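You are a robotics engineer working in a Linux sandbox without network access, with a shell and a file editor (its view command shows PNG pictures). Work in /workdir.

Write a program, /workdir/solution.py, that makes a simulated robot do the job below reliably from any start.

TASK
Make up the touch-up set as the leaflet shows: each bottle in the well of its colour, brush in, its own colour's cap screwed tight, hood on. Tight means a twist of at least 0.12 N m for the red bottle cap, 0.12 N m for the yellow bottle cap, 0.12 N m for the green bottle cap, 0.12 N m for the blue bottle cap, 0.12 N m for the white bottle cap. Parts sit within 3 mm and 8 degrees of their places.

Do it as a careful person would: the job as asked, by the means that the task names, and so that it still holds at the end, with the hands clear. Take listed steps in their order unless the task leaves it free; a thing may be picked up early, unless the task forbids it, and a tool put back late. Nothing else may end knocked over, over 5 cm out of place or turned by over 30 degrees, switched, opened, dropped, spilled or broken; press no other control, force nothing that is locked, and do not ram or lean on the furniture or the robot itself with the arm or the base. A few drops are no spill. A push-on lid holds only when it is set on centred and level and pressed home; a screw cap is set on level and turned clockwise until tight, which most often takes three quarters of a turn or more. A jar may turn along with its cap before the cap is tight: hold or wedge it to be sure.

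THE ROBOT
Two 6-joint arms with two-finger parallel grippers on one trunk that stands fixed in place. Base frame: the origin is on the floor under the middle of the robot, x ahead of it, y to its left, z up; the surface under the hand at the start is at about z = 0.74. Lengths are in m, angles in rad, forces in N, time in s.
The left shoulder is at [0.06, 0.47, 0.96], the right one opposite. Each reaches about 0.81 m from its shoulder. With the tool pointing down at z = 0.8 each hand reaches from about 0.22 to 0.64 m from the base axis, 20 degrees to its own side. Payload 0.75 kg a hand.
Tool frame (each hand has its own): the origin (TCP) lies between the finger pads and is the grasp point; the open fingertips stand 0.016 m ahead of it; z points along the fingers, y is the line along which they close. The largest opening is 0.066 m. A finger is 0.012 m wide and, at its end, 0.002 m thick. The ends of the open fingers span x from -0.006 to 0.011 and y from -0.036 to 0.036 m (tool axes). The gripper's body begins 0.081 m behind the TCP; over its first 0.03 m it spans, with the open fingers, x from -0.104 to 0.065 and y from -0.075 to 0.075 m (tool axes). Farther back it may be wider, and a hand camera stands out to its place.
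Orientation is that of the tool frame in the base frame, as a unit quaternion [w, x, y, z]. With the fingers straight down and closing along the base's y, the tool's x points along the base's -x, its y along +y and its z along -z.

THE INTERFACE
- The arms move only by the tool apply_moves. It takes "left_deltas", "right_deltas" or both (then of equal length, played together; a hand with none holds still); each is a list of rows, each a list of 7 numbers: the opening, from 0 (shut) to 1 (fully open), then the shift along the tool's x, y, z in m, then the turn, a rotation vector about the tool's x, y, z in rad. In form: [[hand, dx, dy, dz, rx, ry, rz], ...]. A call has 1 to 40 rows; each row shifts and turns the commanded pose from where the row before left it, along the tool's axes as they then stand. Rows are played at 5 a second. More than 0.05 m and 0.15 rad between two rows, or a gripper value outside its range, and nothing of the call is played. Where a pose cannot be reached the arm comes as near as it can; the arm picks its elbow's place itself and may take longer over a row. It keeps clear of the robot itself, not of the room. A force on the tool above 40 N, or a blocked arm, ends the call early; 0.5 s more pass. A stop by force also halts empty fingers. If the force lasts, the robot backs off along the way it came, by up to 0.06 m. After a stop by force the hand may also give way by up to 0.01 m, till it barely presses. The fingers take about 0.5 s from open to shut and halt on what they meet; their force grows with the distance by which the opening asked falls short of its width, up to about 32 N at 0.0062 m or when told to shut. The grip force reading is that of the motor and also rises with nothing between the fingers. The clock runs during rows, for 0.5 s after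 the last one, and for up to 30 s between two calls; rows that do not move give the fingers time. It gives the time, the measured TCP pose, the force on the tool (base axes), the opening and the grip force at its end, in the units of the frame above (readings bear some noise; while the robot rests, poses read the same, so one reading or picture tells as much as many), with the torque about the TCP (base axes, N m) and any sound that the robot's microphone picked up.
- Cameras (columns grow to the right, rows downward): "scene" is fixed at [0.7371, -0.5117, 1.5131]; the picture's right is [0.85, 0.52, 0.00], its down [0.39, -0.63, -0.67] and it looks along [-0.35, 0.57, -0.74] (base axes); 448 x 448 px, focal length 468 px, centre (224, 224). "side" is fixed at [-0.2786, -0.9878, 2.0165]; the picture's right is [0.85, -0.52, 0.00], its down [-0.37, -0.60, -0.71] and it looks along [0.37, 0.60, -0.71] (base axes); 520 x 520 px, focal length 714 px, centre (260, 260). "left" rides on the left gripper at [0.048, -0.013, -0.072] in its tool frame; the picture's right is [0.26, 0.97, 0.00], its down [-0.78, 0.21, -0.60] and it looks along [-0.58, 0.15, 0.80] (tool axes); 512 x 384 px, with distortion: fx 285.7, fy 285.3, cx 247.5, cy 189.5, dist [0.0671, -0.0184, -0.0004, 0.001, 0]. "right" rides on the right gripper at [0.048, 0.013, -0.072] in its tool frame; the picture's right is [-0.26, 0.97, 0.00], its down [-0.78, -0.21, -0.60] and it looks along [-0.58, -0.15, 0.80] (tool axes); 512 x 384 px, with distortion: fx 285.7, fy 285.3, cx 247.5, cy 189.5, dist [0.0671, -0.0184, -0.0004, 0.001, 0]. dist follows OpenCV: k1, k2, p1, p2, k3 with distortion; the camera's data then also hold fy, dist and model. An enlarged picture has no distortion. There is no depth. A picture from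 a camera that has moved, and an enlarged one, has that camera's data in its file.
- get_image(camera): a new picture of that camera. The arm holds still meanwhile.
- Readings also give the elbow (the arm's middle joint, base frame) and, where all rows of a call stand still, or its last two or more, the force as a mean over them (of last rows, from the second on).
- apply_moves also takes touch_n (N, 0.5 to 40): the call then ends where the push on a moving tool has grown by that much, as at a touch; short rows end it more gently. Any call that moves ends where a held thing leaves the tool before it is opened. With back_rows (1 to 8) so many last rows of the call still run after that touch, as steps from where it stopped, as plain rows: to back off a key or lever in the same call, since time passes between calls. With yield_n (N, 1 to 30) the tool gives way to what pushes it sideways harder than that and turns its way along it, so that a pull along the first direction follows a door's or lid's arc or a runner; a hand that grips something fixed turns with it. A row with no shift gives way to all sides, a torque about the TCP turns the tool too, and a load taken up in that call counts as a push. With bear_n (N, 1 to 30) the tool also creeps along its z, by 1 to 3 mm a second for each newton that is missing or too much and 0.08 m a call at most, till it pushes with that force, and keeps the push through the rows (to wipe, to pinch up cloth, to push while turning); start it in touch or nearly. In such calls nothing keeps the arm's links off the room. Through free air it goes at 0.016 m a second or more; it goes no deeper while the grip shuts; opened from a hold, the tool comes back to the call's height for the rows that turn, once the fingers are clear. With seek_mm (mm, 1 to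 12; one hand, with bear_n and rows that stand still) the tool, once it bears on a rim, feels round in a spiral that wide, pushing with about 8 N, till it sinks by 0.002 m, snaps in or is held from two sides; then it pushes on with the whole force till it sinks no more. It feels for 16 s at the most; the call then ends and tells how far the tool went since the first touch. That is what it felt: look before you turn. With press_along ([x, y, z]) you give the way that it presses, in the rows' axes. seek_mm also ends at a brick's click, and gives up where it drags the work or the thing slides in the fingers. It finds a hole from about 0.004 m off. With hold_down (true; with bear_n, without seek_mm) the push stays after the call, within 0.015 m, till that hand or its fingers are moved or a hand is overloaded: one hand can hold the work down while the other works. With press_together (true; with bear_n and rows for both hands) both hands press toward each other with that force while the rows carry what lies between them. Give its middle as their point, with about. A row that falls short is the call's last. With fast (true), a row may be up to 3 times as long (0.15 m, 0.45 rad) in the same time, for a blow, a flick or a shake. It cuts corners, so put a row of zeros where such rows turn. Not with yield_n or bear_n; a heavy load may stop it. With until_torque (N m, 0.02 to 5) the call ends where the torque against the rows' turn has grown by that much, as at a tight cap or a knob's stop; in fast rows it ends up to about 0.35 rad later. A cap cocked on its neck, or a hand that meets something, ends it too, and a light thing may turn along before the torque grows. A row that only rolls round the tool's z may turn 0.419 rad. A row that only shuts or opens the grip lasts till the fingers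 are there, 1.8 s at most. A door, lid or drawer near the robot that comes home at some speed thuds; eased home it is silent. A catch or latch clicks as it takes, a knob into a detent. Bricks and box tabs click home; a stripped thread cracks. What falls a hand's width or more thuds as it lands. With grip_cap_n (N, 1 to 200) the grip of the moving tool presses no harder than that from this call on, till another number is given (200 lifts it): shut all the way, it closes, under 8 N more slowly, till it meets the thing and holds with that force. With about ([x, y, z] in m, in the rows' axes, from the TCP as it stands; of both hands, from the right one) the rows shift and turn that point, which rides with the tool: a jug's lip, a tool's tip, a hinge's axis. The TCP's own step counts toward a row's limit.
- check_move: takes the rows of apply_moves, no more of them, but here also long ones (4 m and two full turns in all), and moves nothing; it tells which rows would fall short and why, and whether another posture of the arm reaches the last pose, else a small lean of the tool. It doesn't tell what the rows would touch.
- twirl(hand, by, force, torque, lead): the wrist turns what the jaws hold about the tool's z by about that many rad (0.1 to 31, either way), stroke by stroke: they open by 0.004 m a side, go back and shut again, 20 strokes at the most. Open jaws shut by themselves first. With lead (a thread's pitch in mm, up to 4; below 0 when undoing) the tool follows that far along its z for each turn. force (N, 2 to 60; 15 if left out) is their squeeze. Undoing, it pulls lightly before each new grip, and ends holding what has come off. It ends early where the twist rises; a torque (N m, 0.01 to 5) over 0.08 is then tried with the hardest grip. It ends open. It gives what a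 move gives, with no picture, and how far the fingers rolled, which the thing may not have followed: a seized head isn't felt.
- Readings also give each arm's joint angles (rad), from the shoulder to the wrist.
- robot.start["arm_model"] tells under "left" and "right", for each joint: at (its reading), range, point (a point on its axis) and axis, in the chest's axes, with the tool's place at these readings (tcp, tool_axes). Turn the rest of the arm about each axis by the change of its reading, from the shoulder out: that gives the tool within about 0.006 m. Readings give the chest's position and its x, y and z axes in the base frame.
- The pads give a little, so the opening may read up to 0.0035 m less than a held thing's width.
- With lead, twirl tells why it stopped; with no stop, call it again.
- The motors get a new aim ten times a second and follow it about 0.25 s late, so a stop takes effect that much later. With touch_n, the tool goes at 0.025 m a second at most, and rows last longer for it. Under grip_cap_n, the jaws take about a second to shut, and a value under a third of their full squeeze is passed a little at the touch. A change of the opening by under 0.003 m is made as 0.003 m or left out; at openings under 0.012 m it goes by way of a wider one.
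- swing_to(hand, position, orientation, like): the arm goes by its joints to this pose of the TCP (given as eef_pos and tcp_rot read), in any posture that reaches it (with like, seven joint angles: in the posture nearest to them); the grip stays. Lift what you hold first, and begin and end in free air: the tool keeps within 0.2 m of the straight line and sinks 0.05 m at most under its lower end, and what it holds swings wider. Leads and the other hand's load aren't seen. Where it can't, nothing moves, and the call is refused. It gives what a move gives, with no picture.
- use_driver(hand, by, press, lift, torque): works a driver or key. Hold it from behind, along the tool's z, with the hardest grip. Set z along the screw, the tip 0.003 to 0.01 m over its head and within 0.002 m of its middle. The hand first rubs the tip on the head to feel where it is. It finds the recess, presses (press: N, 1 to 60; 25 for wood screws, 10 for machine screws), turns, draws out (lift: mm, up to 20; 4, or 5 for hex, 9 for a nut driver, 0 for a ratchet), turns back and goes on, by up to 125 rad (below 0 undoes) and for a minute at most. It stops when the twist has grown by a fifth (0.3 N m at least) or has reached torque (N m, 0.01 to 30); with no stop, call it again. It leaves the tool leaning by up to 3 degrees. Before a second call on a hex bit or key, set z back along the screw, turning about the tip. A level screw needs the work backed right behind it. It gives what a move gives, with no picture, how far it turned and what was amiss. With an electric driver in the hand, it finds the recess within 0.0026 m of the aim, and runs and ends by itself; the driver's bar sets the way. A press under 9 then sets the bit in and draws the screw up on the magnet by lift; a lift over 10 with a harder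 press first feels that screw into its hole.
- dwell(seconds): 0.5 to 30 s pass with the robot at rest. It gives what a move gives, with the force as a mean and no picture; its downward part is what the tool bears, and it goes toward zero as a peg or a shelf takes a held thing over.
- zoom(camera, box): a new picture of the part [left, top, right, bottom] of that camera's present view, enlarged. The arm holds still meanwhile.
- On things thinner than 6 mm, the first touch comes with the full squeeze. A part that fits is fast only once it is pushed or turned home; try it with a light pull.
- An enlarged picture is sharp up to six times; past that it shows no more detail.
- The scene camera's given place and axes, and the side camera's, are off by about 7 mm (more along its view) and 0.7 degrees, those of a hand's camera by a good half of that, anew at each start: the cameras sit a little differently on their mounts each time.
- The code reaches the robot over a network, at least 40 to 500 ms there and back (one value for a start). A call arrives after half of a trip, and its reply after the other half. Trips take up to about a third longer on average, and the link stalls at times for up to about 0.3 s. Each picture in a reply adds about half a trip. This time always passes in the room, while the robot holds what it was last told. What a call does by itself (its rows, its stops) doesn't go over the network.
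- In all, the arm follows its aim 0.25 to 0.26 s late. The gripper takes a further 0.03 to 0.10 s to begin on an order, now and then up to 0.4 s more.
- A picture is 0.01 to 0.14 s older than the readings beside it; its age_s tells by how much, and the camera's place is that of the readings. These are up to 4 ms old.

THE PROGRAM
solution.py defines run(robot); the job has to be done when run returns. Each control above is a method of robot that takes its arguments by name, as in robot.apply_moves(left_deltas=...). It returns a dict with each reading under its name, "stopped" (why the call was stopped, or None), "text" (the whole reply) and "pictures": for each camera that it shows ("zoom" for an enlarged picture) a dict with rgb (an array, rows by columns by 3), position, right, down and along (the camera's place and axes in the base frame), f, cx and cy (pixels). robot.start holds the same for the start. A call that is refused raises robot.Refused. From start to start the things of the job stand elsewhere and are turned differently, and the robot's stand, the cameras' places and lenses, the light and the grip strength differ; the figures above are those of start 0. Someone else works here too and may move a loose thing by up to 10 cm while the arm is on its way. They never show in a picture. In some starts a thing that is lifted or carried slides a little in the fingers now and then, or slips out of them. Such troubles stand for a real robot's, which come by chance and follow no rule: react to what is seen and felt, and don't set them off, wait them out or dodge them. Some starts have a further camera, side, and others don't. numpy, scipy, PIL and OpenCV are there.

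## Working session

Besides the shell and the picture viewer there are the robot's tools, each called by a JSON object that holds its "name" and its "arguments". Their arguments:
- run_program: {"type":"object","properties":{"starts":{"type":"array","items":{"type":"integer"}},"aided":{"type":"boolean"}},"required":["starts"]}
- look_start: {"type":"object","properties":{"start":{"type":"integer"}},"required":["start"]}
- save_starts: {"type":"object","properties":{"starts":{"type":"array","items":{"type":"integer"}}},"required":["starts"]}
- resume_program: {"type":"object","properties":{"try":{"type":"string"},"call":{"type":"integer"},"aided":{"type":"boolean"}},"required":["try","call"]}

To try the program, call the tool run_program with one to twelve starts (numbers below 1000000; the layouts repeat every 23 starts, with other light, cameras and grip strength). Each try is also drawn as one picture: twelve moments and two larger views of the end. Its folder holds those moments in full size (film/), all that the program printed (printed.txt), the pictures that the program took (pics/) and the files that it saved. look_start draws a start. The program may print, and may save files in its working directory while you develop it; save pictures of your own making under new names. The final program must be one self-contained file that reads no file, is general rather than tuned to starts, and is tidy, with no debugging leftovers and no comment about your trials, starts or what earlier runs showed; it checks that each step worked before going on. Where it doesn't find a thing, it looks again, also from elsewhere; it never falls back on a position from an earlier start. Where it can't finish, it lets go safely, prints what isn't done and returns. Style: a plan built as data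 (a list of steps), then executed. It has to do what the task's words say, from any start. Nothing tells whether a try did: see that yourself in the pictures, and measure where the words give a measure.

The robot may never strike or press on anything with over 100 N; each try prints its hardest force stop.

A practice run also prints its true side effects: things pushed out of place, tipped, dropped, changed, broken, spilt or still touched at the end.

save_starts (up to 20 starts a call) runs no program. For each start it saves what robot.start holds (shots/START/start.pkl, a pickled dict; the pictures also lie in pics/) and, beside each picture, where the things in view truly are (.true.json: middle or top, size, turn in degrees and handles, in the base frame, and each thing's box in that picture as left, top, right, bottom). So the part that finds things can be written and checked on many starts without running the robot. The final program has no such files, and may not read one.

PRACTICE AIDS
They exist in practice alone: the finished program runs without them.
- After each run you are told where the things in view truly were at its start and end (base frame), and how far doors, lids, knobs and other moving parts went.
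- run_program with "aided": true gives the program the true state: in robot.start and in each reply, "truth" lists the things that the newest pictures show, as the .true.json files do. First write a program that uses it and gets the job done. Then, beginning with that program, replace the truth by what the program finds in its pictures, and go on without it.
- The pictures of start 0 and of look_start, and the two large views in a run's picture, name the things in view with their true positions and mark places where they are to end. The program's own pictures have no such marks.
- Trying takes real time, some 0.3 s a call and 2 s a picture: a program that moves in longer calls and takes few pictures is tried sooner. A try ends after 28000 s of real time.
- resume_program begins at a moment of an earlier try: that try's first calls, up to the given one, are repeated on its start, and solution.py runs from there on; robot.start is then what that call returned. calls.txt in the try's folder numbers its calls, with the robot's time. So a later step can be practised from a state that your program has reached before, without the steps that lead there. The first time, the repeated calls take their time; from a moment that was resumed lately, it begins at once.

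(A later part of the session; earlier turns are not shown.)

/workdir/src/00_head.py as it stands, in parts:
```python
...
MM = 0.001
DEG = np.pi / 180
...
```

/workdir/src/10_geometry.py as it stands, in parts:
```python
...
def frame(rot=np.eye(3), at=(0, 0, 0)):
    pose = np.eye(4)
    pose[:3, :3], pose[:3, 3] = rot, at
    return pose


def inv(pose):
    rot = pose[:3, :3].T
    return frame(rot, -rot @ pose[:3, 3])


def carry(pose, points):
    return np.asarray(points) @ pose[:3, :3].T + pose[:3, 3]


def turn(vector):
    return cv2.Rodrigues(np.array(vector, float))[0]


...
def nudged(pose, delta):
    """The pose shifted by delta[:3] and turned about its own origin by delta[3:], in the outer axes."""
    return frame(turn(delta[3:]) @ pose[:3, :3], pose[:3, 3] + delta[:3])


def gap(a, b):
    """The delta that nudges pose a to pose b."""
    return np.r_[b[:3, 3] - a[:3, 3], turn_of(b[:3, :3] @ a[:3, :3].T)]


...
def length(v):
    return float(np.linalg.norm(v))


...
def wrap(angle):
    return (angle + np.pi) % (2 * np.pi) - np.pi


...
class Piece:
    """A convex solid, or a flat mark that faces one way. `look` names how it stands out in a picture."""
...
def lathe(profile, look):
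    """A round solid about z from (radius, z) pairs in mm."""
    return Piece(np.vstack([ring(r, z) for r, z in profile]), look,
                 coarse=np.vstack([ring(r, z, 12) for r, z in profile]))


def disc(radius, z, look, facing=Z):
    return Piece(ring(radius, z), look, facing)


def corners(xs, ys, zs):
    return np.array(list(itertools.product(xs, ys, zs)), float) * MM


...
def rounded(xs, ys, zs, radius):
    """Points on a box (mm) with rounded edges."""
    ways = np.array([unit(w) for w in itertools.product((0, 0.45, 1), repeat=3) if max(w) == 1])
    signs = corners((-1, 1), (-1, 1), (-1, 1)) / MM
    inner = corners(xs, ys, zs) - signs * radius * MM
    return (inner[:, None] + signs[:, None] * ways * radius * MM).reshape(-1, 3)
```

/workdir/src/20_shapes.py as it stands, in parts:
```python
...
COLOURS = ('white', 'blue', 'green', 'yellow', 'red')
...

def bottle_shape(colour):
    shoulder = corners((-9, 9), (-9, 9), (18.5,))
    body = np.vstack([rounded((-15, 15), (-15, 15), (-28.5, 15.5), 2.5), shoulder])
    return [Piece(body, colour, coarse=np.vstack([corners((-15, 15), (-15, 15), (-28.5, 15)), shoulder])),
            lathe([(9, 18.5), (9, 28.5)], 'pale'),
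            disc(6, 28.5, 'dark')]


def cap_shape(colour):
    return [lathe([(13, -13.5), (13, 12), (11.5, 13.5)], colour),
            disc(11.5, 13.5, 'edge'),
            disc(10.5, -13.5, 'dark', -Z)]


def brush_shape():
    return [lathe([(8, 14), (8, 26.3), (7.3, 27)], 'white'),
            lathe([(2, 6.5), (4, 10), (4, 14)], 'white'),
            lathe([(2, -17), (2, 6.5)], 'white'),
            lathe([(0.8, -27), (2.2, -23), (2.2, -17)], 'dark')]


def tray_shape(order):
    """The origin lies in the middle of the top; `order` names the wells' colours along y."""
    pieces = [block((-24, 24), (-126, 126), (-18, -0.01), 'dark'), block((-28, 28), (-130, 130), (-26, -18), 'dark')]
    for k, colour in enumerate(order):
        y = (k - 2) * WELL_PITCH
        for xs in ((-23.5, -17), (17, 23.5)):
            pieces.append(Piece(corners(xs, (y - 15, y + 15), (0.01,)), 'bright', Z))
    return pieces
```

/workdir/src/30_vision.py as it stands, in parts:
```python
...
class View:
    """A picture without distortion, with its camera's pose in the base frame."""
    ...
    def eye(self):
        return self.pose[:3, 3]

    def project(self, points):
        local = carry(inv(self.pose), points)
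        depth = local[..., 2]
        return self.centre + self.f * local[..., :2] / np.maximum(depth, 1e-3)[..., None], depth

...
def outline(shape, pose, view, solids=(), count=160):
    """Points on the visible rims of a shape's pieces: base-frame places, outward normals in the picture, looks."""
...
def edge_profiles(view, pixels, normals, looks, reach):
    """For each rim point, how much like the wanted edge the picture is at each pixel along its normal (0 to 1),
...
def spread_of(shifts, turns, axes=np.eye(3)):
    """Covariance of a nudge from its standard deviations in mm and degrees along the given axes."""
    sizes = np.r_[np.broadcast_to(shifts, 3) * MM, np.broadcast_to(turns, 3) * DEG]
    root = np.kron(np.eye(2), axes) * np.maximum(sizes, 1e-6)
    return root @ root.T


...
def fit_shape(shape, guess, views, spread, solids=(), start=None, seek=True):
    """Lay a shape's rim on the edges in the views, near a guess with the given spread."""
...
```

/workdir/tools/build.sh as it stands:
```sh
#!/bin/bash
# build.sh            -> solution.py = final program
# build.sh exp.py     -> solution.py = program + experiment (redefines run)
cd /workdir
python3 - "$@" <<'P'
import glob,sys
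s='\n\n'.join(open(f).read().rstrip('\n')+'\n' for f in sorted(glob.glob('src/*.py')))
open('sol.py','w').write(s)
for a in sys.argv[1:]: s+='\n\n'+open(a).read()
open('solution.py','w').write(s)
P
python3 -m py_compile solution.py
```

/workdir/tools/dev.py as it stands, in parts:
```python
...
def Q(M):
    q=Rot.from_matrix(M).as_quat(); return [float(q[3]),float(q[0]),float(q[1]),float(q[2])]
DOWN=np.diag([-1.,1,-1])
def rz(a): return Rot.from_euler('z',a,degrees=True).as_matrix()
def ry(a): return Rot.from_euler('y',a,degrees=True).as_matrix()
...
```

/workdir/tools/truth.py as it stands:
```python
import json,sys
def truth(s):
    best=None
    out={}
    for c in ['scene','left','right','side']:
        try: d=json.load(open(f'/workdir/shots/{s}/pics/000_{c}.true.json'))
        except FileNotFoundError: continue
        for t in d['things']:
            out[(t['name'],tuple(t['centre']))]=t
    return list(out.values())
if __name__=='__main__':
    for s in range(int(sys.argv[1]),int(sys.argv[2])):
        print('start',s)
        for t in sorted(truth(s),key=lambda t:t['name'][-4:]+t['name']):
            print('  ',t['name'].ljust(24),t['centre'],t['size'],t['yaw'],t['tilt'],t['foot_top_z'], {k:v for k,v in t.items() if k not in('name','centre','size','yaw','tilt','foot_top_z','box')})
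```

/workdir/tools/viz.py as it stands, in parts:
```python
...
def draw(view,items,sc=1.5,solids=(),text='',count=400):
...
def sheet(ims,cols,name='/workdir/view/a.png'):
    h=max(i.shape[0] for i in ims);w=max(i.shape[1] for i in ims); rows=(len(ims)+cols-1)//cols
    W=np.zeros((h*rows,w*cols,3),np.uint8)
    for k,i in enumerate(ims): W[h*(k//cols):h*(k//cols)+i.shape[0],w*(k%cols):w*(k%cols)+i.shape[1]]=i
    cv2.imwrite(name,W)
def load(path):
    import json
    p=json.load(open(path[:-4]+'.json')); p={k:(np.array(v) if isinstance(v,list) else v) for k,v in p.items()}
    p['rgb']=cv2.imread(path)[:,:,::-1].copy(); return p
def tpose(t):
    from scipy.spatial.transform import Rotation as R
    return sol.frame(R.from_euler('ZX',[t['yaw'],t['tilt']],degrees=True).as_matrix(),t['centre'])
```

View /workdir/view/a.png

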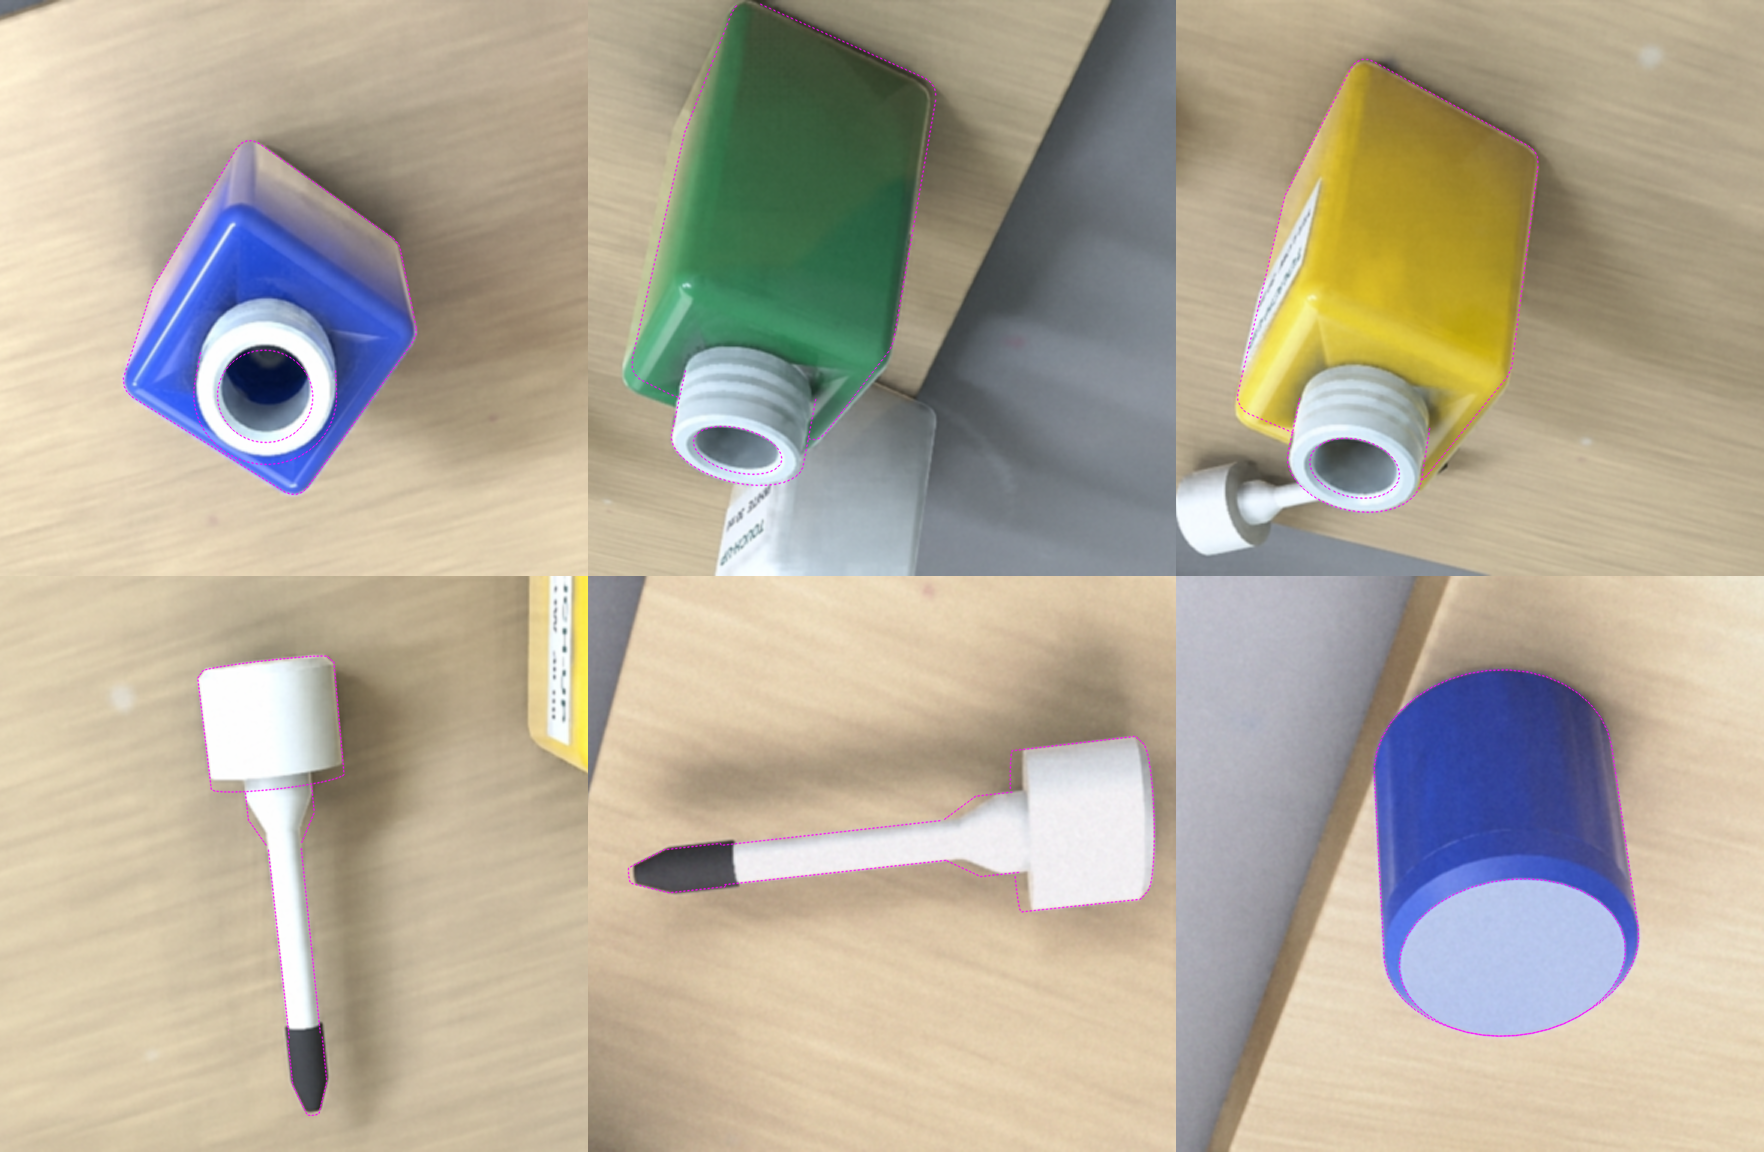

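```bash
cd /workdir; cat > tools/dims.py <<'E'
from viz import *; from sol import *
def score(sh,pose,v,sig):
    P,N,L=outline(sh,pose,v,(),300); s,e=edge_profiles(v,v.project(P)[0],N,L,10)
    return (s*np.exp(-.5*(e/sig)**2)).max(1).mean()
def optimise(build,par,free,cases,steps=(0.8,0.4,0.2,0.1),spread=spread_of(3,3)):
    """cases: [view,pose,arg]"""
    def total(par,sig,keep=False):
        t=0
        for c in cases:
            sh=build(par,c[2]); f=fit_shape(sh,c[1],[c[0]],spread,seek=keep); t+=score(sh,f.pose,c[0],sig)
            if keep: c[1]=f.pose
        return t/len(cases)
    for st in steps:
        sig=max(st*5,1.0)
        for rep in range(2):
            best=total(par,sig,True)
            for k in free:
                for d in(st,-st):
                    ok=False
                    while True:
                        q=dict(par); q[k]+=d; s=total(q,sig)
                        if s<=best: break
                        best,par,ok=s,q,True
                    if ok: break
        print(st,round(best,3),{k:round(v,2) for k,v in par.items()})
    return par
E
cat > /tmp/m4.py <<'E'
import sys,time; sys.path.insert(0,'/workdir/tools')
from dims import *; import pickle
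from truth import truth
S=pickle.load(open('/workdir/runs/007_start3/shots.pkl','rb'))
T=truth(3); ims=[]
def near(c): return min(T,key=lambda t:length(np.array(t['centre'])-c))
def bottle(p,colour):
    sh=corners((-p['sw'],p['sw']),(-p['sw'],p['sw']),(p['sz'],))
    body=np.vstack([rounded((-15,15),(-15,15),(-28.5,p['bz']),p['r']),sh])
    return [Piece(body,colour),lathe([(p['nr'],p['sz']),(p['nr'],p['top']-p['ch']),(p['nr']-p['ch'],p['top'])],'pale'),disc(p['hr'],p['top'],'dark')]
def brush(p,_):
    return [lathe([(8,p['hz']),(8,27-p['ch']),(8-p['ch'],27)],'white'),lathe([(p['sr'],p['c0']),(p['pr'],p['c1']),(p['pr'],p['hz'])],'white'),lathe([(p['sr'],p['tz']),(p['sr'],p['c0'])],'white'),lathe([(p['t0'],p['end']),(p['tr'],p['t1']),(p['tr'],p['tz'])],'dark')]
def case(k,c,b,p):
    v=View(S[k][2]);t=near(c);a=t['name'].split()[0]
    return [v,fit_shape(b(p,a),tpose(t),[v],spread_of(6,2)).pose,a]
p=dict(sw=8.5,sz=19.5,bz=16,r=2.5,nr=8.5,top=28.5,ch=.5,hr=5.5)
cs=[case(k,c,bottle,p) for k,c in((8,[.33,.319,.78]),(9,[.417,.455,.78]),(10,[.511,.391,.78]))]
p=optimise(bottle,p,['bz','r','nr','hr','sz','top','ch'],cs)
ims+=[draw(c[0],[(bottle(p,c[2]),c[1])],1.3)[:,70:-90] for c in cs]
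p=dict(hz=15,ch=.7,sr=1.8,c0=7,pr=3.8,c1=11,tz=-17,t0=.8,end=-27,tr=2.2,t1=-23)
cs=[case(k,c,brush,p) for k,c in((11,[.53,.34,.76]),(14,[.33,-.197,.76]))]
p=optimise(brush,p,list(p),cs,(.4,.2,.1))
ims+=[draw(c[0],[(brush(p,c[2]),c[1])],1.3)[:,160:] for c in cs]
sheet(ims,3)
E
python3 /tmp/m4.py
cat > solution.py <<'E'
import sys; sys.path.insert(0,'/workdir/tools')
from dev import *
from truth import truth
def run(robot):
    s=int(os.getcwd().split('start')[-1])
    h=[t for t in truth(s) if 'hood' in t['name']][0]['centre']
    tray=np.array([h[0]-0.08,h[1],0.778])
    rng=np.random.default_rng(s); out=[]
    for hand,sg in(('right',1),('left',-1)):
        other='left' if hand=='right' else 'right'
        robot.swing_to(hand=other,position=[0.25,0.42*sg,1.02],orientation=Q(DOWN))
        for g in (0,0.3,0.6,1):
            r=robot.apply_moves(**{other+'_deltas':[[g,0,0,0,0,0,0]]*2})
            out.append(('fingers',other,r,robot.zoom(camera=other,box=[0,0,512,384])['pictures']['zoom']))
        sh=np.array([0.06,-0.47*sg,0.96]); n=0
        while n<36:
            P=tray+[0,rng.uniform(-.08,.08),0]
            az=sg*rng.uniform(-15,100); tilt=rng.uniform(-10,55); roll=rng.choice([0,0,0,1,-1])*rng.uniform(30,120)
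            M=rz(az)@ry(-tilt)@DOWN@rz(roll)
            d=np.array([rng.uniform(-.4,-.25),-0.09*sg,0.93])
            p=P-M@(np.array([0.048,0.013*sg,-0.072])+d*rng.uniform(.19,.28))
            w=p-0.2*M[:,2]
            body=p+np.array([[x,y,z] for x in(-.104,.065) for y in(-.075,.075) for z in(-.08,-.13)])@M.T
            if p[2]<0.87 or body[:,2].min()<0.885 or np.linalg.norm(w-sh)>0.595 or p[0]>tray[0]+.04 or body[:,0].max()>tray[0]+.12: continue
            try: r=robot.swing_to(hand=hand,position=p.tolist(),orientation=Q(M))
            except robot.Refused as e: continue
            n+=1; cmd=(p,M)
            out.append(('view',hand,r,robot.zoom(camera=hand,box=[64,0,448,288])['pictures']['zoom'],cmd))
            for k in range(1 if n%3 else 3):
                dv=np.r_[rng.normal(size=3)*.008,rng.normal(size=3)*.03]
                r=robot.apply_moves(**{hand+'_deltas':[[1,*(dv/2)]]*2})
                for j in range(2): p=p+M@dv[:3]/2; M=M@Rot.from_rotvec(dv[3:]/2).as_matrix()
                out.append(('view',hand,r,robot.zoom(camera=hand,box=[64,0,448,288])['pictures']['zoom'],(p,M)))
        robot.swing_to(hand=hand,position=[0.3,-0.3*sg,1.02],orientation=Q(DOWN))
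    for b in([0,0,448,448],[0,0,224,224],[224,0,448,224],[0,224,224,448],[224,224,448,448],[130,130,330,330]):
        out.append(('scene','scene',None,robot.zoom(camera='scene',box=b)['pictures']['zoom']))
    pickle.dump((robot.start,out),open('shots.pkl','wb'))
E
```

```text
0.8 0.703 {'sw': 8.5, 'sz': 18.7, 'bz': 17.6, 'r': 3.3, 'nr': 9.3, 'top': 27.7, 'ch': 0.5, 'hr': 5.5}
0.4 0.681 {'sw': 8.5, 'sz': 19.1, 'bz': 18.0, 'r': 3.3, 'nr': 8.9, 'top': 28.5, 'ch': 0.1, 'hr': 5.5}
0.2 0.621 {'sw': 8.5, 'sz': 18.7, 'bz': 18.4, 'r': 2.9, 'nr': 8.9, 'top': 28.5, 'ch': -0.1, 'hr': 5.7}
0.1 0.63 {'sw': 8.5, 'sz': 18.7, 'bz': 18.3, 'r': 2.9, 'nr': 8.9, 'top': 28.5, 'ch': -0.0, 'hr': 5.6}
0.4 0.762 {'hz': 15, 'ch': 1.1, 'sr': 1.8, 'c0': 8.2, 'pr': 3.8, 'c1': 11.4, 'tz': -16.2, 't0': 1.2, 'end': -26.6, 'tr': 2.2, 't1': -23}
0.2 0.807 {'hz': 15, 'ch': 1.1, 'sr': 2.0, 'c0': 8.2, 'pr': 4.0, 'c1': 12.0, 'tz': -15.6, 't0': 1.0, 'end': -26.6, 'tr': 2.4, 't1': -22.6}
0.1 0.812 {'hz': 15.1, 'ch': 1.0, 'sr': 2.0, 'c0': 8.1, 'pr': 4.0, 'c1': 12.1, 'tz': -15.6, 't0': 1.0, 'end': -26.6, 'tr': 2.4, 't1': -22.5}
```

View /workdir/view/a.png

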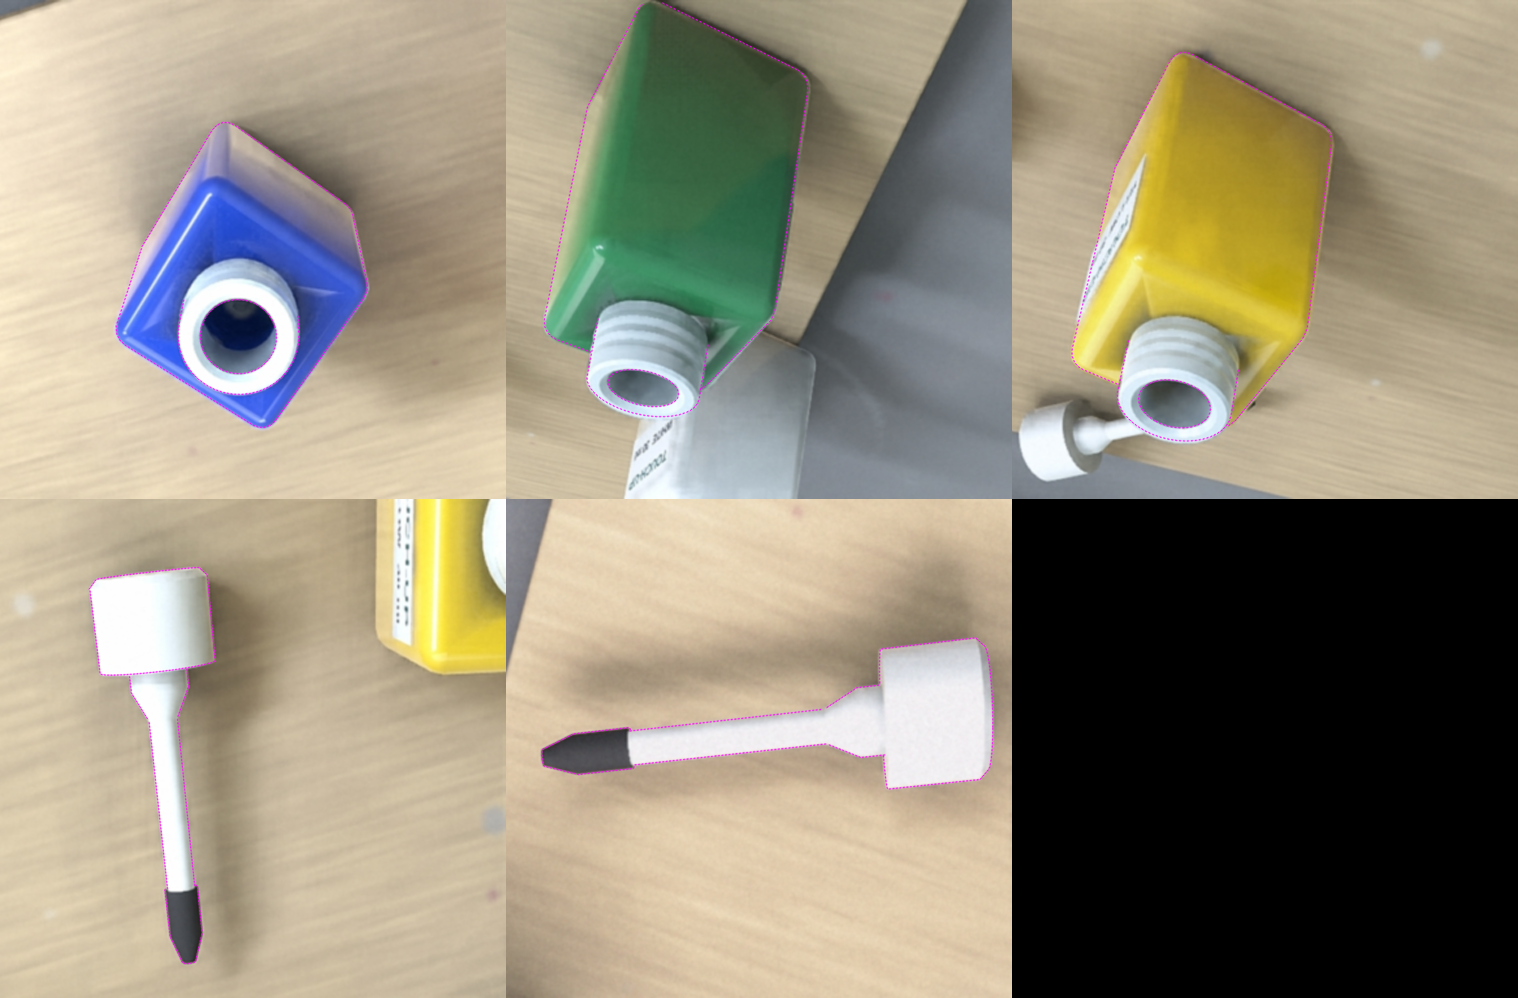

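{"name": "run_program", "arguments": {"starts": [3,18,16]}}

```text
start 3: the program ran to its end; ended at 354 s after 410 calls; force stops 0; side effects: none; picture: runs/008_start3/film.png
truly, at the start (base frame, m): red touch-up bottle middle [0.336, 0.391, 0.78], turned 9.0 degrees; brush insert middle [0.58, 0.388, 0.76], turned 38.0 degrees; yellow touch-up bottle middle [0.511, 0.391, 0.78], turned -14.0 degrees; brush insert middle [0.324, 0.047, 0.76], turned 86.0 degrees; green touch-up bottle middle [0.417, 0.455, 0.78], turned 168.0 degrees; brush insert middle [0.523, -0.157, 0.76], turned 40.0 degrees; blue touch-up bottle middle [0.33, 0.319, 0.78], turned 131.0 degrees; brush insert middle [0.33, -0.197, 0.76], turned -155.0 degrees; white touch-up bottle middle [0.494, 0.477, 0.78], turned -16.0 degrees; brush insert middle [0.53, 0.34, 0.76], turned -100.0 degrees; clear hood middle [0.57, 0.13, 0.801], turned -90.0 degrees; red bottle cap middle [0.418, -0.011, 0.765], turned 168.0 degrees; yellow bottle cap middle [0.554, -0.213, 0.765], turned 101.0 degrees; green bottle cap middle [0.287, -0.055, 0.765], turned 37.0 degrees; blue bottle cap middle [0.389, -0.218, 0.765], turned 110.0 degrees; white bottle cap middle [0.32, -0.145, 0.765], turned 152.0 degrees
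truly, at the end (base frame, m): red touch-up bottle middle [0.336, 0.391, 0.78], turned 9.0 degrees; brush insert middle [0.581, 0.39, 0.758], turned 36.0 degrees; yellow touch-up bottle middle [0.511, 0.391, 0.78], turned -14.0 degrees; brush insert middle [0.325, 0.049, 0.76], turned 86.0 degrees; green touch-up bottle middle [0.417, 0.455, 0.78], turned 168.0 degrees; brush insert middle [0.525, -0.156, 0.76], turned 41.0 degrees; blue touch-up bottle middle [0.33, 0.319, 0.78], turned 131.0 degrees; brush insert middle [0.333, -0.197, 0.758], turned -153.0 degrees; white touch-up bottle middle [0.494, 0.477, 0.78], turned -16.0 degrees; brush insert middle [0.531, 0.342, 0.758], turned -97.0 degrees; clear hood middle [0.606, 0.137, 0.781], turned -84.0 degrees; red bottle cap middle [0.418, -0.011, 0.765], turned 168.0 degrees; yellow bottle cap middle [0.554, -0.213, 0.765], turned 101.0 degrees; green bottle cap middle [0.287, -0.055, 0.765], turned 37.0 degrees; blue bottle cap middle [0.389, -0.218, 0.765], turned 110.0 degrees; white bottle cap middle [0.32, -0.145, 0.765], turned 152.0 degrees

start 18: the program ran to its end; ended at 361 s after 410 calls; force stops 0; side effects: none; picture: runs/008_start18/film.png
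truly, at the start (base frame, m): red touch-up bottle middle [0.355, 0.191, 0.78], turned -169.0 degrees; brush insert middle [0.369, 0.261, 0.76], turned -35.0 degrees; yellow touch-up bottle middle [0.307, 0.26, 0.78], turned 165.0 degrees; brush insert middle [0.304, 0.095, 0.76], turned 57.0 degrees; green touch-up bottle middle [0.347, 0.001, 0.78], turned 99.0 degrees; brush insert middle [0.502, -0.177, 0.76], turned -109.0 degrees; blue touch-up bottle middle [0.527, 0.371, 0.78], turned 172.0 degrees; brush insert middle [0.579, 0.218, 0.76], turned 99.0 degrees; white touch-up bottle middle [0.512, 0.299, 0.78], turned 70.0 degrees; brush insert middle [0.56, -0.217, 0.76], turned -131.0 degrees; clear hood middle [0.57, 0.03, 0.801], turned -90.0 degrees; red bottle cap middle [0.378, -0.137, 0.765], turned -7.0 degrees; yellow bottle cap middle [0.421, -0.254, 0.765], turned -90.0 degrees; green bottle cap middle [0.409, -0.325, 0.765], turned 75.0 degrees; blue bottle cap middle [0.555, -0.311, 0.765], turned 114.0 degrees; white bottle cap middle [0.469, -0.32, 0.765], turned -178.0 degrees
truly, at the end (base frame, m): red touch-up bottle middle [0.355, 0.191, 0.78], turned -169.0 degrees; brush insert middle [0.367, 0.262, 0.76], turned -35.0 degrees; yellow touch-up bottle middle [0.307, 0.26, 0.78], turned 165.0 degrees; brush insert middle [0.306, 0.097, 0.76], turned 57.0 degrees; green touch-up bottle middle [0.347, 0.001, 0.78], turned 99.0 degrees; brush insert middle [0.502, -0.175, 0.76], turned -109.0 degrees; blue touch-up bottle middle [0.527, 0.371, 0.78], turned 172.0 degrees; brush insert middle [0.579, 0.22, 0.76], turned 99.0 degrees; white touch-up bottle middle [0.512, 0.299, 0.78], turned 70.0 degrees; brush insert middle [0.561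, -0.215, 0.76], turned -131.0 degrees; clear hood middle [0.57, 0.03, 0.801], turned -90.0 degrees; red bottle cap middle [0.378, -0.137, 0.765], turned -7.0 degrees; yellow bottle cap middle [0.421, -0.254, 0.765], turned -90.0 degrees; green bottle cap middle [0.409, -0.325, 0.765], turned 75.0 degrees; blue bottle cap middle [0.555, -0.311, 0.765], turned 114.0 degrees; white bottle cap middle [0.469, -0.32, 0.765], turned -178.0 degrees

start 16: the program ran to its end; ended at 512 s after 410 calls; force stops 0; side effects: none; picture: runs/008_start16/film.png
truly, at the start (base frame, m): red touch-up bottle middle [0.501, 0.376, 0.78], turned 119.0 degrees; brush insert middle [0.436, -0.182, 0.76], turned 18.0 degrees; yellow touch-up bottle middle [0.376, 0.323, 0.78], turned -70.0 degrees; brush insert middle [0.309, 0.323, 0.76], turned -58.0 degrees; green touch-up bottle middle [0.476, 0.272, 0.78], turned 77.0 degrees; brush insert middle [0.363, -0.083, 0.76], turned 32.0 degrees; blue touch-up bottle middle [0.348, 0.115, 0.78], turned -90.0 degrees; brush insert middle [0.43, -0.295, 0.76], turned 167.0 degrees; white touch-up bottle middle [0.303, 0.175, 0.78], turned 141.0 degrees; brush insert middle [0.568, -0.126, 0.76], turned -102.0 degrees; clear hood middle [0.57, 0.03, 0.801], turned -90.0 degrees; red bottle cap middle [0.467, -0.239, 0.765], turned 40.0 degrees; yellow bottle cap middle [0.553, -0.282, 0.765], turned 79.0 degrees; green bottle cap middle [0.33, 0.02, 0.765], turned 1.0 degrees; blue bottle cap middle [0.339, -0.283, 0.765], turned 112.0 degrees; white bottle cap middle [0.322, -0.171, 0.765], turned -162.0 degrees
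truly, at the end (base frame, m): red touch-up bottle middle [0.501, 0.376, 0.78], turned 119.0 degrees; brush insert middle [0.438, -0.181, 0.76], turned 18.0 degrees; yellow touch-up bottle middle [0.376, 0.323, 0.78], turned -70.0 degrees; brush insert middle [0.308, 0.325, 0.76], turned -58.0 degrees; green touch-up bottle middle [0.476, 0.272, 0.78], turned 77.0 degrees; brush insert middle [0.365, -0.082, 0.76], turned 32.0 degrees; blue touch-up bottle middle [0.348, 0.115, 0.78], turned -90.0 degrees; brush insert middle [0.432, -0.295, 0.76], turned 167.0 degrees; white touch-up bottle middle [0.303, 0.175, 0.78], turned 141.0 degrees; brush insert middle [0.568, -0.124, 0.76], turned -102.0 degrees; clear hood middle [0.573, 0.06, 0.801], turned -90.0 degrees; red bottle cap middle [0.467, -0.239, 0.765], turned 40.0 degrees; yellow bottle cap middle [0.553, -0.282, 0.765], turned 79.0 degrees; green bottle cap middle [0.33, 0.02, 0.765], turned 1.0 degrees; blue bottle cap middle [0.339, -0.283, 0.765], turned 112.0 degrees; white bottle cap middle [0.322, -0.171, 0.765], turned -162.0 degrees
```

```bash
cd /workdir
python3 - <<'E'
s=open('src/20_shapes.py').read()
a=s.index('def bottle_shape'); b=s.index('def cap_shape')
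s=s[:a]+'''def bottle_shape(colour):
    return [Piece(rounded((-15, 15), (-15, 15), (-28.5, 18.5), 3), colour, coarse=corners((-15, 15), (-15, 15), (-28.5, 18))),
            lathe([(8.9, 18.5), (8.9, 28.5)], 'pale'),
            disc(5.6, 28.5, 'dark')]


'''+s[b:]
a=s.index('def brush_shape'); b=s.index('def tray_shape')
s=s[:a]+'''def brush_shape():
    return [lathe([(8, 15), (8, 26), (7, 27)], 'white'),
            lathe([(2, 8), (4, 12), (4, 15)], 'white'),
            lathe([(2, -15.6), (2, 8)], 'white'),
            lathe([(1, -26.7), (2.4, -22.5), (2.4, -15.6)], 'dark')]


'''+s[b:]
open('src/20_shapes.py','w').write(s)
E
cat > src/40_arm.py <<'E'
# ---------------------------------------------------------------- the arm's joints

SIDES = {'left': 1, 'right': -1}
UPPER_ARM, FOREARM, HAND = np.array([0.06, 0, 0.3]), 0.3, 0.2
LOWEST = np.array([-3.05, -1.81, 0.20, -3.05, -1.83, -3.05])
HIGHEST = np.array([3.05, 1.22, 3.10, 3.05, 2.19, 3.05])


def links(shoulder, q):
    """Each joint's axis and a point on it, and the tool's pose. Both arms count their angles as the right one does."""
    rot, at, axes, points = np.eye(3), shoulder, [], []
    for angle, axis, reach in zip(q, (Z, Y, Y, Z, Y, Z), (0 * Z, UPPER_ARM, FOREARM * Z, 0 * Z, HAND * Z, 0 * Z)):
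        axes.append(rot @ axis)
        points.append(at)
        rot = rot @ turn(axis * angle)
        at = at + rot @ reach
    return np.array(axes), np.array(points), frame(rot, at)


def joints_for(shoulder, poses, near=None):
    """Joint angles for one tool pose or many, elbow up; not a number where out of reach.
    Of the two ways to hold the wrist it takes the one nearer to `near`, else the unflipped one."""
    poses = np.asarray(poses)
    wrist = poses[..., :3, 3] - HAND * poses[..., :3, 2] - shoulder
    out, far, upper = np.hypot(wrist[..., 0], wrist[..., 1]), np.linalg.norm(wrist, axis=-1), length(UPPER_ARM)
    crook = np.arctan2(UPPER_ARM[0], UPPER_ARM[2])
    with np.errstate(invalid='ignore'):
        bend = np.arccos((far ** 2 - upper ** 2 - FOREARM ** 2) / (2 * upper * FOREARM))
    waist = np.arctan2(wrist[..., 1], wrist[..., 0])
    lift = np.arctan2(out, wrist[..., 2]) - np.arctan2(FOREARM * np.sin(bend), upper + FOREARM * np.cos(bend)) - crook
    pitch, zero = lift + bend + crook, np.zeros_like(waist)
    cw, sw, cp, sp = np.cos(waist), np.sin(waist), np.cos(pitch), np.sin(pitch)
    back = np.stack([np.stack([cw * cp, sw * cp, -sp], -1), np.stack([-sw, cw, zero], -1),
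                     np.stack([cw * sp, sw * sp, cp], -1)], -2)
    m = back @ poses[..., :3, :3]
    q = np.stack([waist, lift, bend + crook, np.arctan2(m[..., 1, 2], m[..., 0, 2]),
                  np.arccos(np.clip(m[..., 2, 2], -1, 1)), np.arctan2(m[..., 2, 1], -m[..., 2, 0])], -1)
    if near is None:
        return q
    flipped = wrap(q * (1, 1, 1, 1, -1, 1) + (0, 0, 0, np.pi, 0, np.pi))
    return np.where((abs(flipped - near).sum(-1) < abs(q - near).sum(-1))[..., None], flipped, q)


def read_pose(reply, side):
    w, x, y, z = reply[side + '_tcp_rot']
    return frame(Rotation.from_quat([x, y, z, w]).as_matrix(), reply[side + '_eef_pos'])


def read_joints(reply, side):
    mirror = -SIDES[side]
    return np.array(reply[side + '_joint angles'])[[0, 1, 3, 4, 5, 6]] * (mirror, 1, 1, mirror, 1, mirror)
E
tools/build.sh; cat > /tmp/c1.py <<'E'
import sys,time; sys.path.insert(0,'/workdir/tools')
from viz import *; from sol import *; import pickle
from truth import truth
res={}
tray=tray_shape(COLOURS)
for k,p in enumerate(tray[2:]): p.look=COLOURS[k//2] if k//2 else 'bright'
for s in (3,18,16):
    st,out=pickle.load(open(f'/workdir/runs/008_start{s}/shots.pkl','rb'))
    h=[t for t in truth(s) if 'hood' in t['name']][0]['centre']
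    Tt=frame(at=[h[0]-0.08,h[1],0.778]); ims=[]; rows=[]
    for o in out:
        if o[0]!='view': continue
        _,hand,r,p,cmd=o; v=View(p)
        sh=np.array([0.06,0.47*SIDES[hand],0.96])
        Tr=read_pose(r,hand); q=read_joints(r,hand)
        f=fit_shape(tray,Tt,[v],spread_of(9,2.5)); f=fit_shape(tray[2:],f.pose,[v],spread_of(3,1.5))
        rows.append(dict(hand=hand,q=q,Tr=Tr,told=v.told,true=Tt@inv(f.pose)@v.told,sup=f.support,n=f.count,spread=f.spread,cmd=frame(cmd[1],cmd[0]),Tt=Tt,force=r[hand+'_contact_force']))
        if len(rows)%16==1: ims.append(draw(v,[(tray,f.pose)],.75,text='%.2f'%f.support))
    res[s]=rows
    for hand in SIDES:
        R=[r for r in rows if r['hand']==hand]; sh=np.array([0.06,0.47*SIDES[hand],0.96])
        g=np.array([gap(links(sh,r['q'])[2],r['Tr']) for r in R]); m=np.array([gap(np.eye(4),inv(r['Tr'])@r['told']) for r in R])
        print(s,hand,'sup',np.percentile([r['sup'] for r in R],[0,10,50,90]).round(2),'fk mm',g.mean(0)[:3]/MM,g.std(0)[:3]/MM,'mount',m.mean(0),m.std(0)[:3]/MM)
    if s==18: sheet(ims,4)
pickle.dump(res,open('/tmp/cal.pkl','wb'))
E
python3 /tmp/c1.py
```

```text
3 left sup [0.41 0.59 0.84 0.96] fk mm [-0.3323  0.2295  0.4238] [0.266  0.3093 0.35  ] mount [ 0.0476 -0.013  -0.0728 -0.5436 -0.4187  1.2633] [0.5745 0.6853 0.3223]
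3 right sup [0.37 0.6  0.94 0.99] fk mm [-0.3041 -0.2793  0.5621] [0.3325 0.2961 0.435 ] mount [ 0.048   0.0127 -0.0714 -0.4479 -0.5812  1.7585] [0.5292 0.5975 0.3618]
18 left sup [0.15 0.61 0.82 0.98] fk mm [-0.2755  0.2407  0.4673] [0.3066 0.3195 0.4453] mount [ 0.048  -0.0123 -0.0728 -0.5439 -0.4192  1.2668] [0.8405 0.8725 0.5413]
18 right sup [0.47 0.68 0.87 0.97] fk mm [-0.1741 -0.348   0.5024] [0.3117 0.2735 0.3867] mount [ 0.0484  0.0135 -0.0716 -0.4484 -0.5846  1.76  ] [0.7314 0.6282 0.3803]
16 left sup [0.48 0.56 0.8  0.93] fk mm [-0.292   0.2983  0.503 ] [0.3267 0.2876 0.3977] mount [ 0.0475 -0.0128 -0.0727 -0.5438 -0.4192  1.2657] [0.9004 0.9103 0.5432]
16 right sup [0.53 0.75 0.87 1.  ] fk mm [-0.2172 -0.3025  0.5432] [0.3183 0.3162 0.3918] mount [ 0.0479  0.0132 -0.0714 -0.4475 -0.5838  1.7598] [0.6618 0.6355 0.4629]
```

View /workdir/view/a.png

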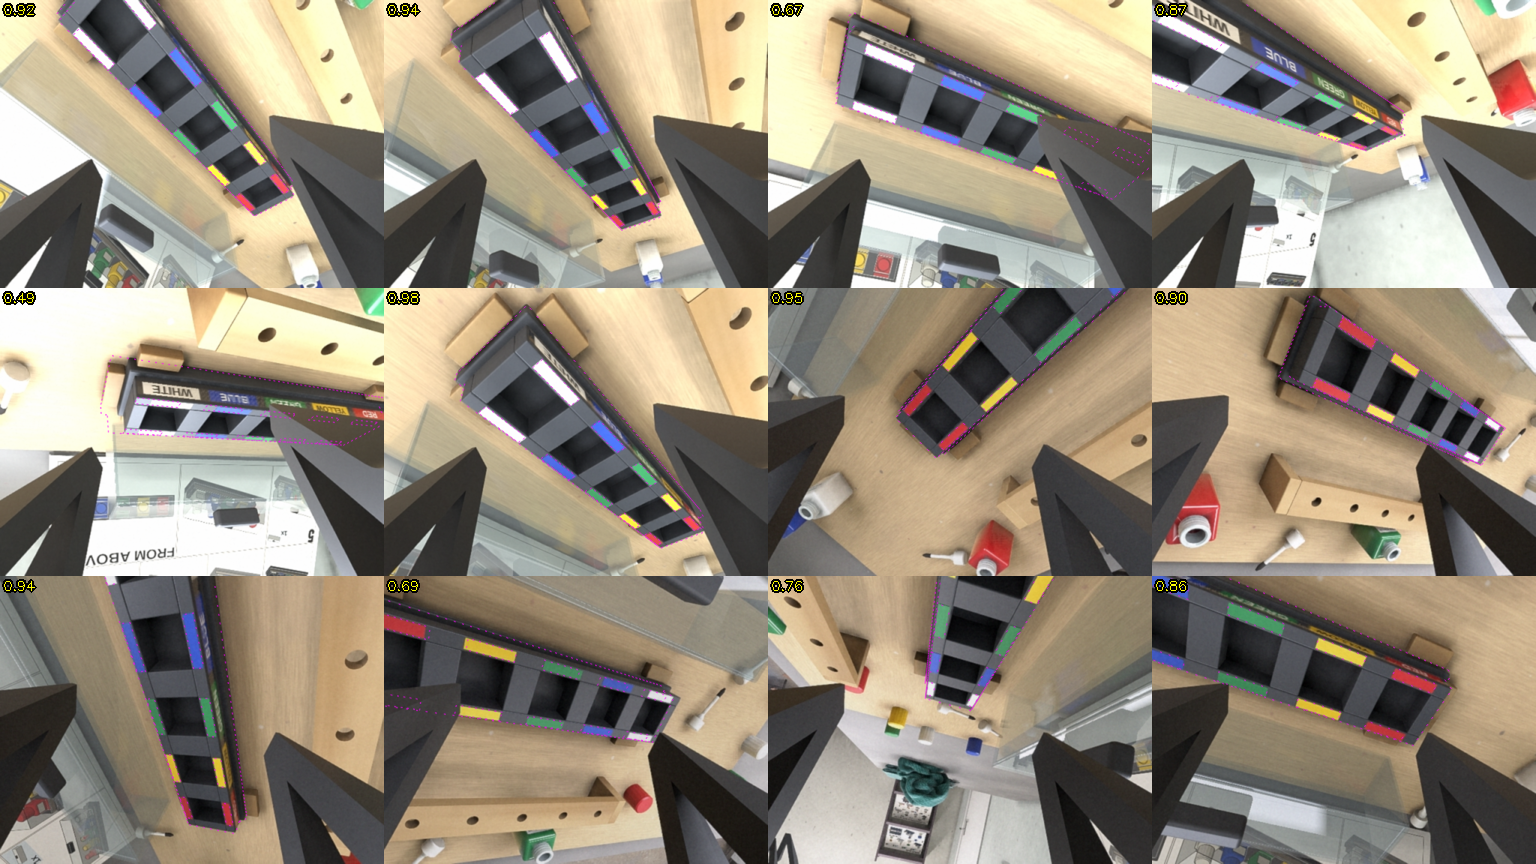

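```bash
cd /workdir; cat > /tmp/c2.py <<'E'
import sys,time; sys.path.insert(0,'/workdir/tools')
from viz import *; from sol import *; import pickle
res=pickle.load(open('/tmp/cal.pkl','rb'))
def torques(sh,q):
    ax,pt,T=links(sh,q)
    coms=[(pt[1]*.3+pt[2]*.7,0.8,1),(pt[2]*.45+pt[3]*.55,0.75,2),(carry(T,[-0.012,0,-0.12]),0.85,5)]
    return np.array([sum(m*9.81*np.cross(c-pt[j],-Z)@ax[j] for c,m,l in coms if j<=l or (l==2 and j==2)) for j in range(6)])
for s,rows in res.items():
  for hand in SIDES:
    R=[r for r in rows if r['hand']==hand]; sh=np.array([0.06,0.47*SIDES[hand],0.96])
    st=pickle.load(open(f'/workdir/shots/{s}/start.pkl','rb'))
    M=inv(read_pose(st,hand))@View(st['pictures'][hand]).told
    prev=None
    for r in R:
        r['qq']=joints_for(sh,r['told']@inv(M),r['q']); r['qc']=joints_for(sh,r['cmd'],r['q']); r['tau']=torques(sh,r['qq'])
        r['dir']=np.zeros(6) if prev is None else np.tanh((r['qq']-prev)/0.01); prev=r['qq']
    G=[r for r in R if r['sup']>0.72 and np.isfinite(r['qq']).all()]
    W=[np.linalg.cholesky(np.linalg.inv(r['spread']+spread_of(.2,.05))).T for r in G]
    def errs(x,mode):
        out=[]
        for r in G:
            d=x[:6].copy()
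            if mode>=1: d=d+x[18:24]*r['tau']
            if mode>=2: d=d+x[24:30]*np.tanh(r['tau']/0.03)
            if mode>=3: d=d+x[30:36]*r['dir']
            cam=links(sh,r['qq']+d)[2]@nudged(M,x[6:12])
            Tt=nudged(r['Tt'],x[12:18])
            out.append(gap(cam@inv(r['true'])@r['Tt'],Tt))
        return np.array(out)
    sig=np.r_[[.04]*6,[.004]*3,[.008]*3,[.01]*3,[.001]*3,[.03]*6,[.02]*12]
    for mode in range(4):
        f=lambda x:np.r_[np.concatenate([w@e for w,e in zip(W,errs(x*sig,mode))]),x]
        x=least_squares(f,np.zeros(36),loss='soft_l1',max_nfev=8).x*sig; e=errs(x,mode)
        print(s,hand,len(G),mode,'med mm',np.median(abs(e[:,:3]),0).round(5)/MM,'deg',(np.median(abs(e[:,3:]),0)/DEG).round(2))
    print('   off',(x[:6]/DEG).round(2),'mount',(x[6:9]/MM).round(1),(x[9:12]/DEG).round(2),'tray',(x[12:15]/MM).round(1))
    print('   comp',(x[18:24]/DEG).round(2),'play',(x[24:30]/DEG).round(2),'dir',(x[30:36]/DEG).round(2))
pickle.dump(res,open('/tmp/cal2.pkl','wb'))
E
time python3 /tmp/c2.py
```

```text
3 left 70 0 med mm [0.35 0.3  0.62] deg [0.57 1.14 0.16]
3 left 70 1 med mm [1.83 0.59 1.67] deg [0.26 0.36 0.35]
3 left 70 2 med mm [0.74 0.55 0.63] deg [0.72 0.98 0.18]
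3 left 70 3 med mm [0.61 0.53 1.14] deg [0.45 0.62 0.11]
   off [ 0.48  0.07 -0.08 -1.28  0.26  1.67] mount [ 1.7  2.9 -0.1] [-0.15  0.07  0.03] tray [-4.1 -4.3 -0.1]
   comp [ 0.   -0.03  0.09 -0.03  0.1   0.01] play [ 0.    0.02 -0.02  0.15  0.06  0.03] dir [-0.01  0.08  0.09  0.06  0.15  0.04]
3 right 80 0 med mm [0.37 0.68 0.81] deg [0.31 0.29 0.14]
3 right 80 1 med mm [1.24 1.19 1.39] deg [0.3  0.31 0.23]
3 right 80 2 med mm [2.89 0.87 1.07] deg [0.84 0.28 0.66]
3 right 80 3 med mm [1.41 0.74 1.39] deg [0.63 0.28 0.36]
   off [ 0.15  0.11  0.04 -2.36  0.61 -1.11] mount [-0.1 -0.1  0.2] [ 0.    0.02 -0.04] tray [-2.2 -0.8 -0.3]
   comp [-0.   -0.    0.   -0.03  0.1  -0.  ] play [-0.    0.03  0.01 -0.02  0.15 -0.02] dir [-0.02 -0.06 -0.01  0.04 -0.04 -0.  ]
18 left 69 0 med mm [0.85 1.12 1.35] deg [0.49 0.89 0.15]
18 left 69 1 med mm [1.58 1.37 1.84] deg [0.59 0.91 0.28]
18 left 69 2 med mm [1.56 1.44 1.85] deg [0.58 0.91 0.28]
numpy/linalg/_linalg.py:2431: RuntimeWarning: invalid value encountered in det
  r = _umath_linalg.det(a, signature=signature)
Traceback (most recent call last):
  File "/tmp/c2.py", line 33, in <module>
    x=least_squares(f,np.zeros(36),loss='soft_l1',max_nfev=8).x*sig; e=errs(x,mode)
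      ~~~~~~~~~~~~~^^^^^^^^^^^^^^^^^^^^^^^^^^^^^^^^^^^^^^^^^^
  File "/tmp/c2.py", line 32, in <lambda>
    f=lambda x:np.r_[np.concatenate([w@e for w,e in zip(W,errs(x*sig,mode))]),x]
                                                          ~~~~^^^^^^^^^^^^
  File "/tmp/c2.py", line 28, in errs
    out.append(gap(cam@inv(r['true'])@r['Tt'],Tt))
               ~~~^^^^^^^^^^^^^^^^^^^^^^^^^^^^^^^
  File "/workdir/sol.py", line 57, in gap
    return np.r_[b[:3, 3] - a[:3, 3], turn_of(b[:3, :3] @ a[:3, :3].T)]
                                      ~~~~~~~^^^^^^^^^^^^^^^^^^^^^^^^^
  File "/workdir/sol.py", line 38, in turn_of
    return Rotation.from_matrix(rot).as_rotvec()
           ~~~~~~~~~~~~~~~~~~~~^^^^^
  File "scipy/spatial/transform/_rotation.pyx", line 1159, in scipy.spatial.transform._rotation.Rotation.from_matrix
numpy.linalg.LinAlgError: SVD did not converge

real	0m42.251s
user	0m46.643s
sys	0m0.056s
```

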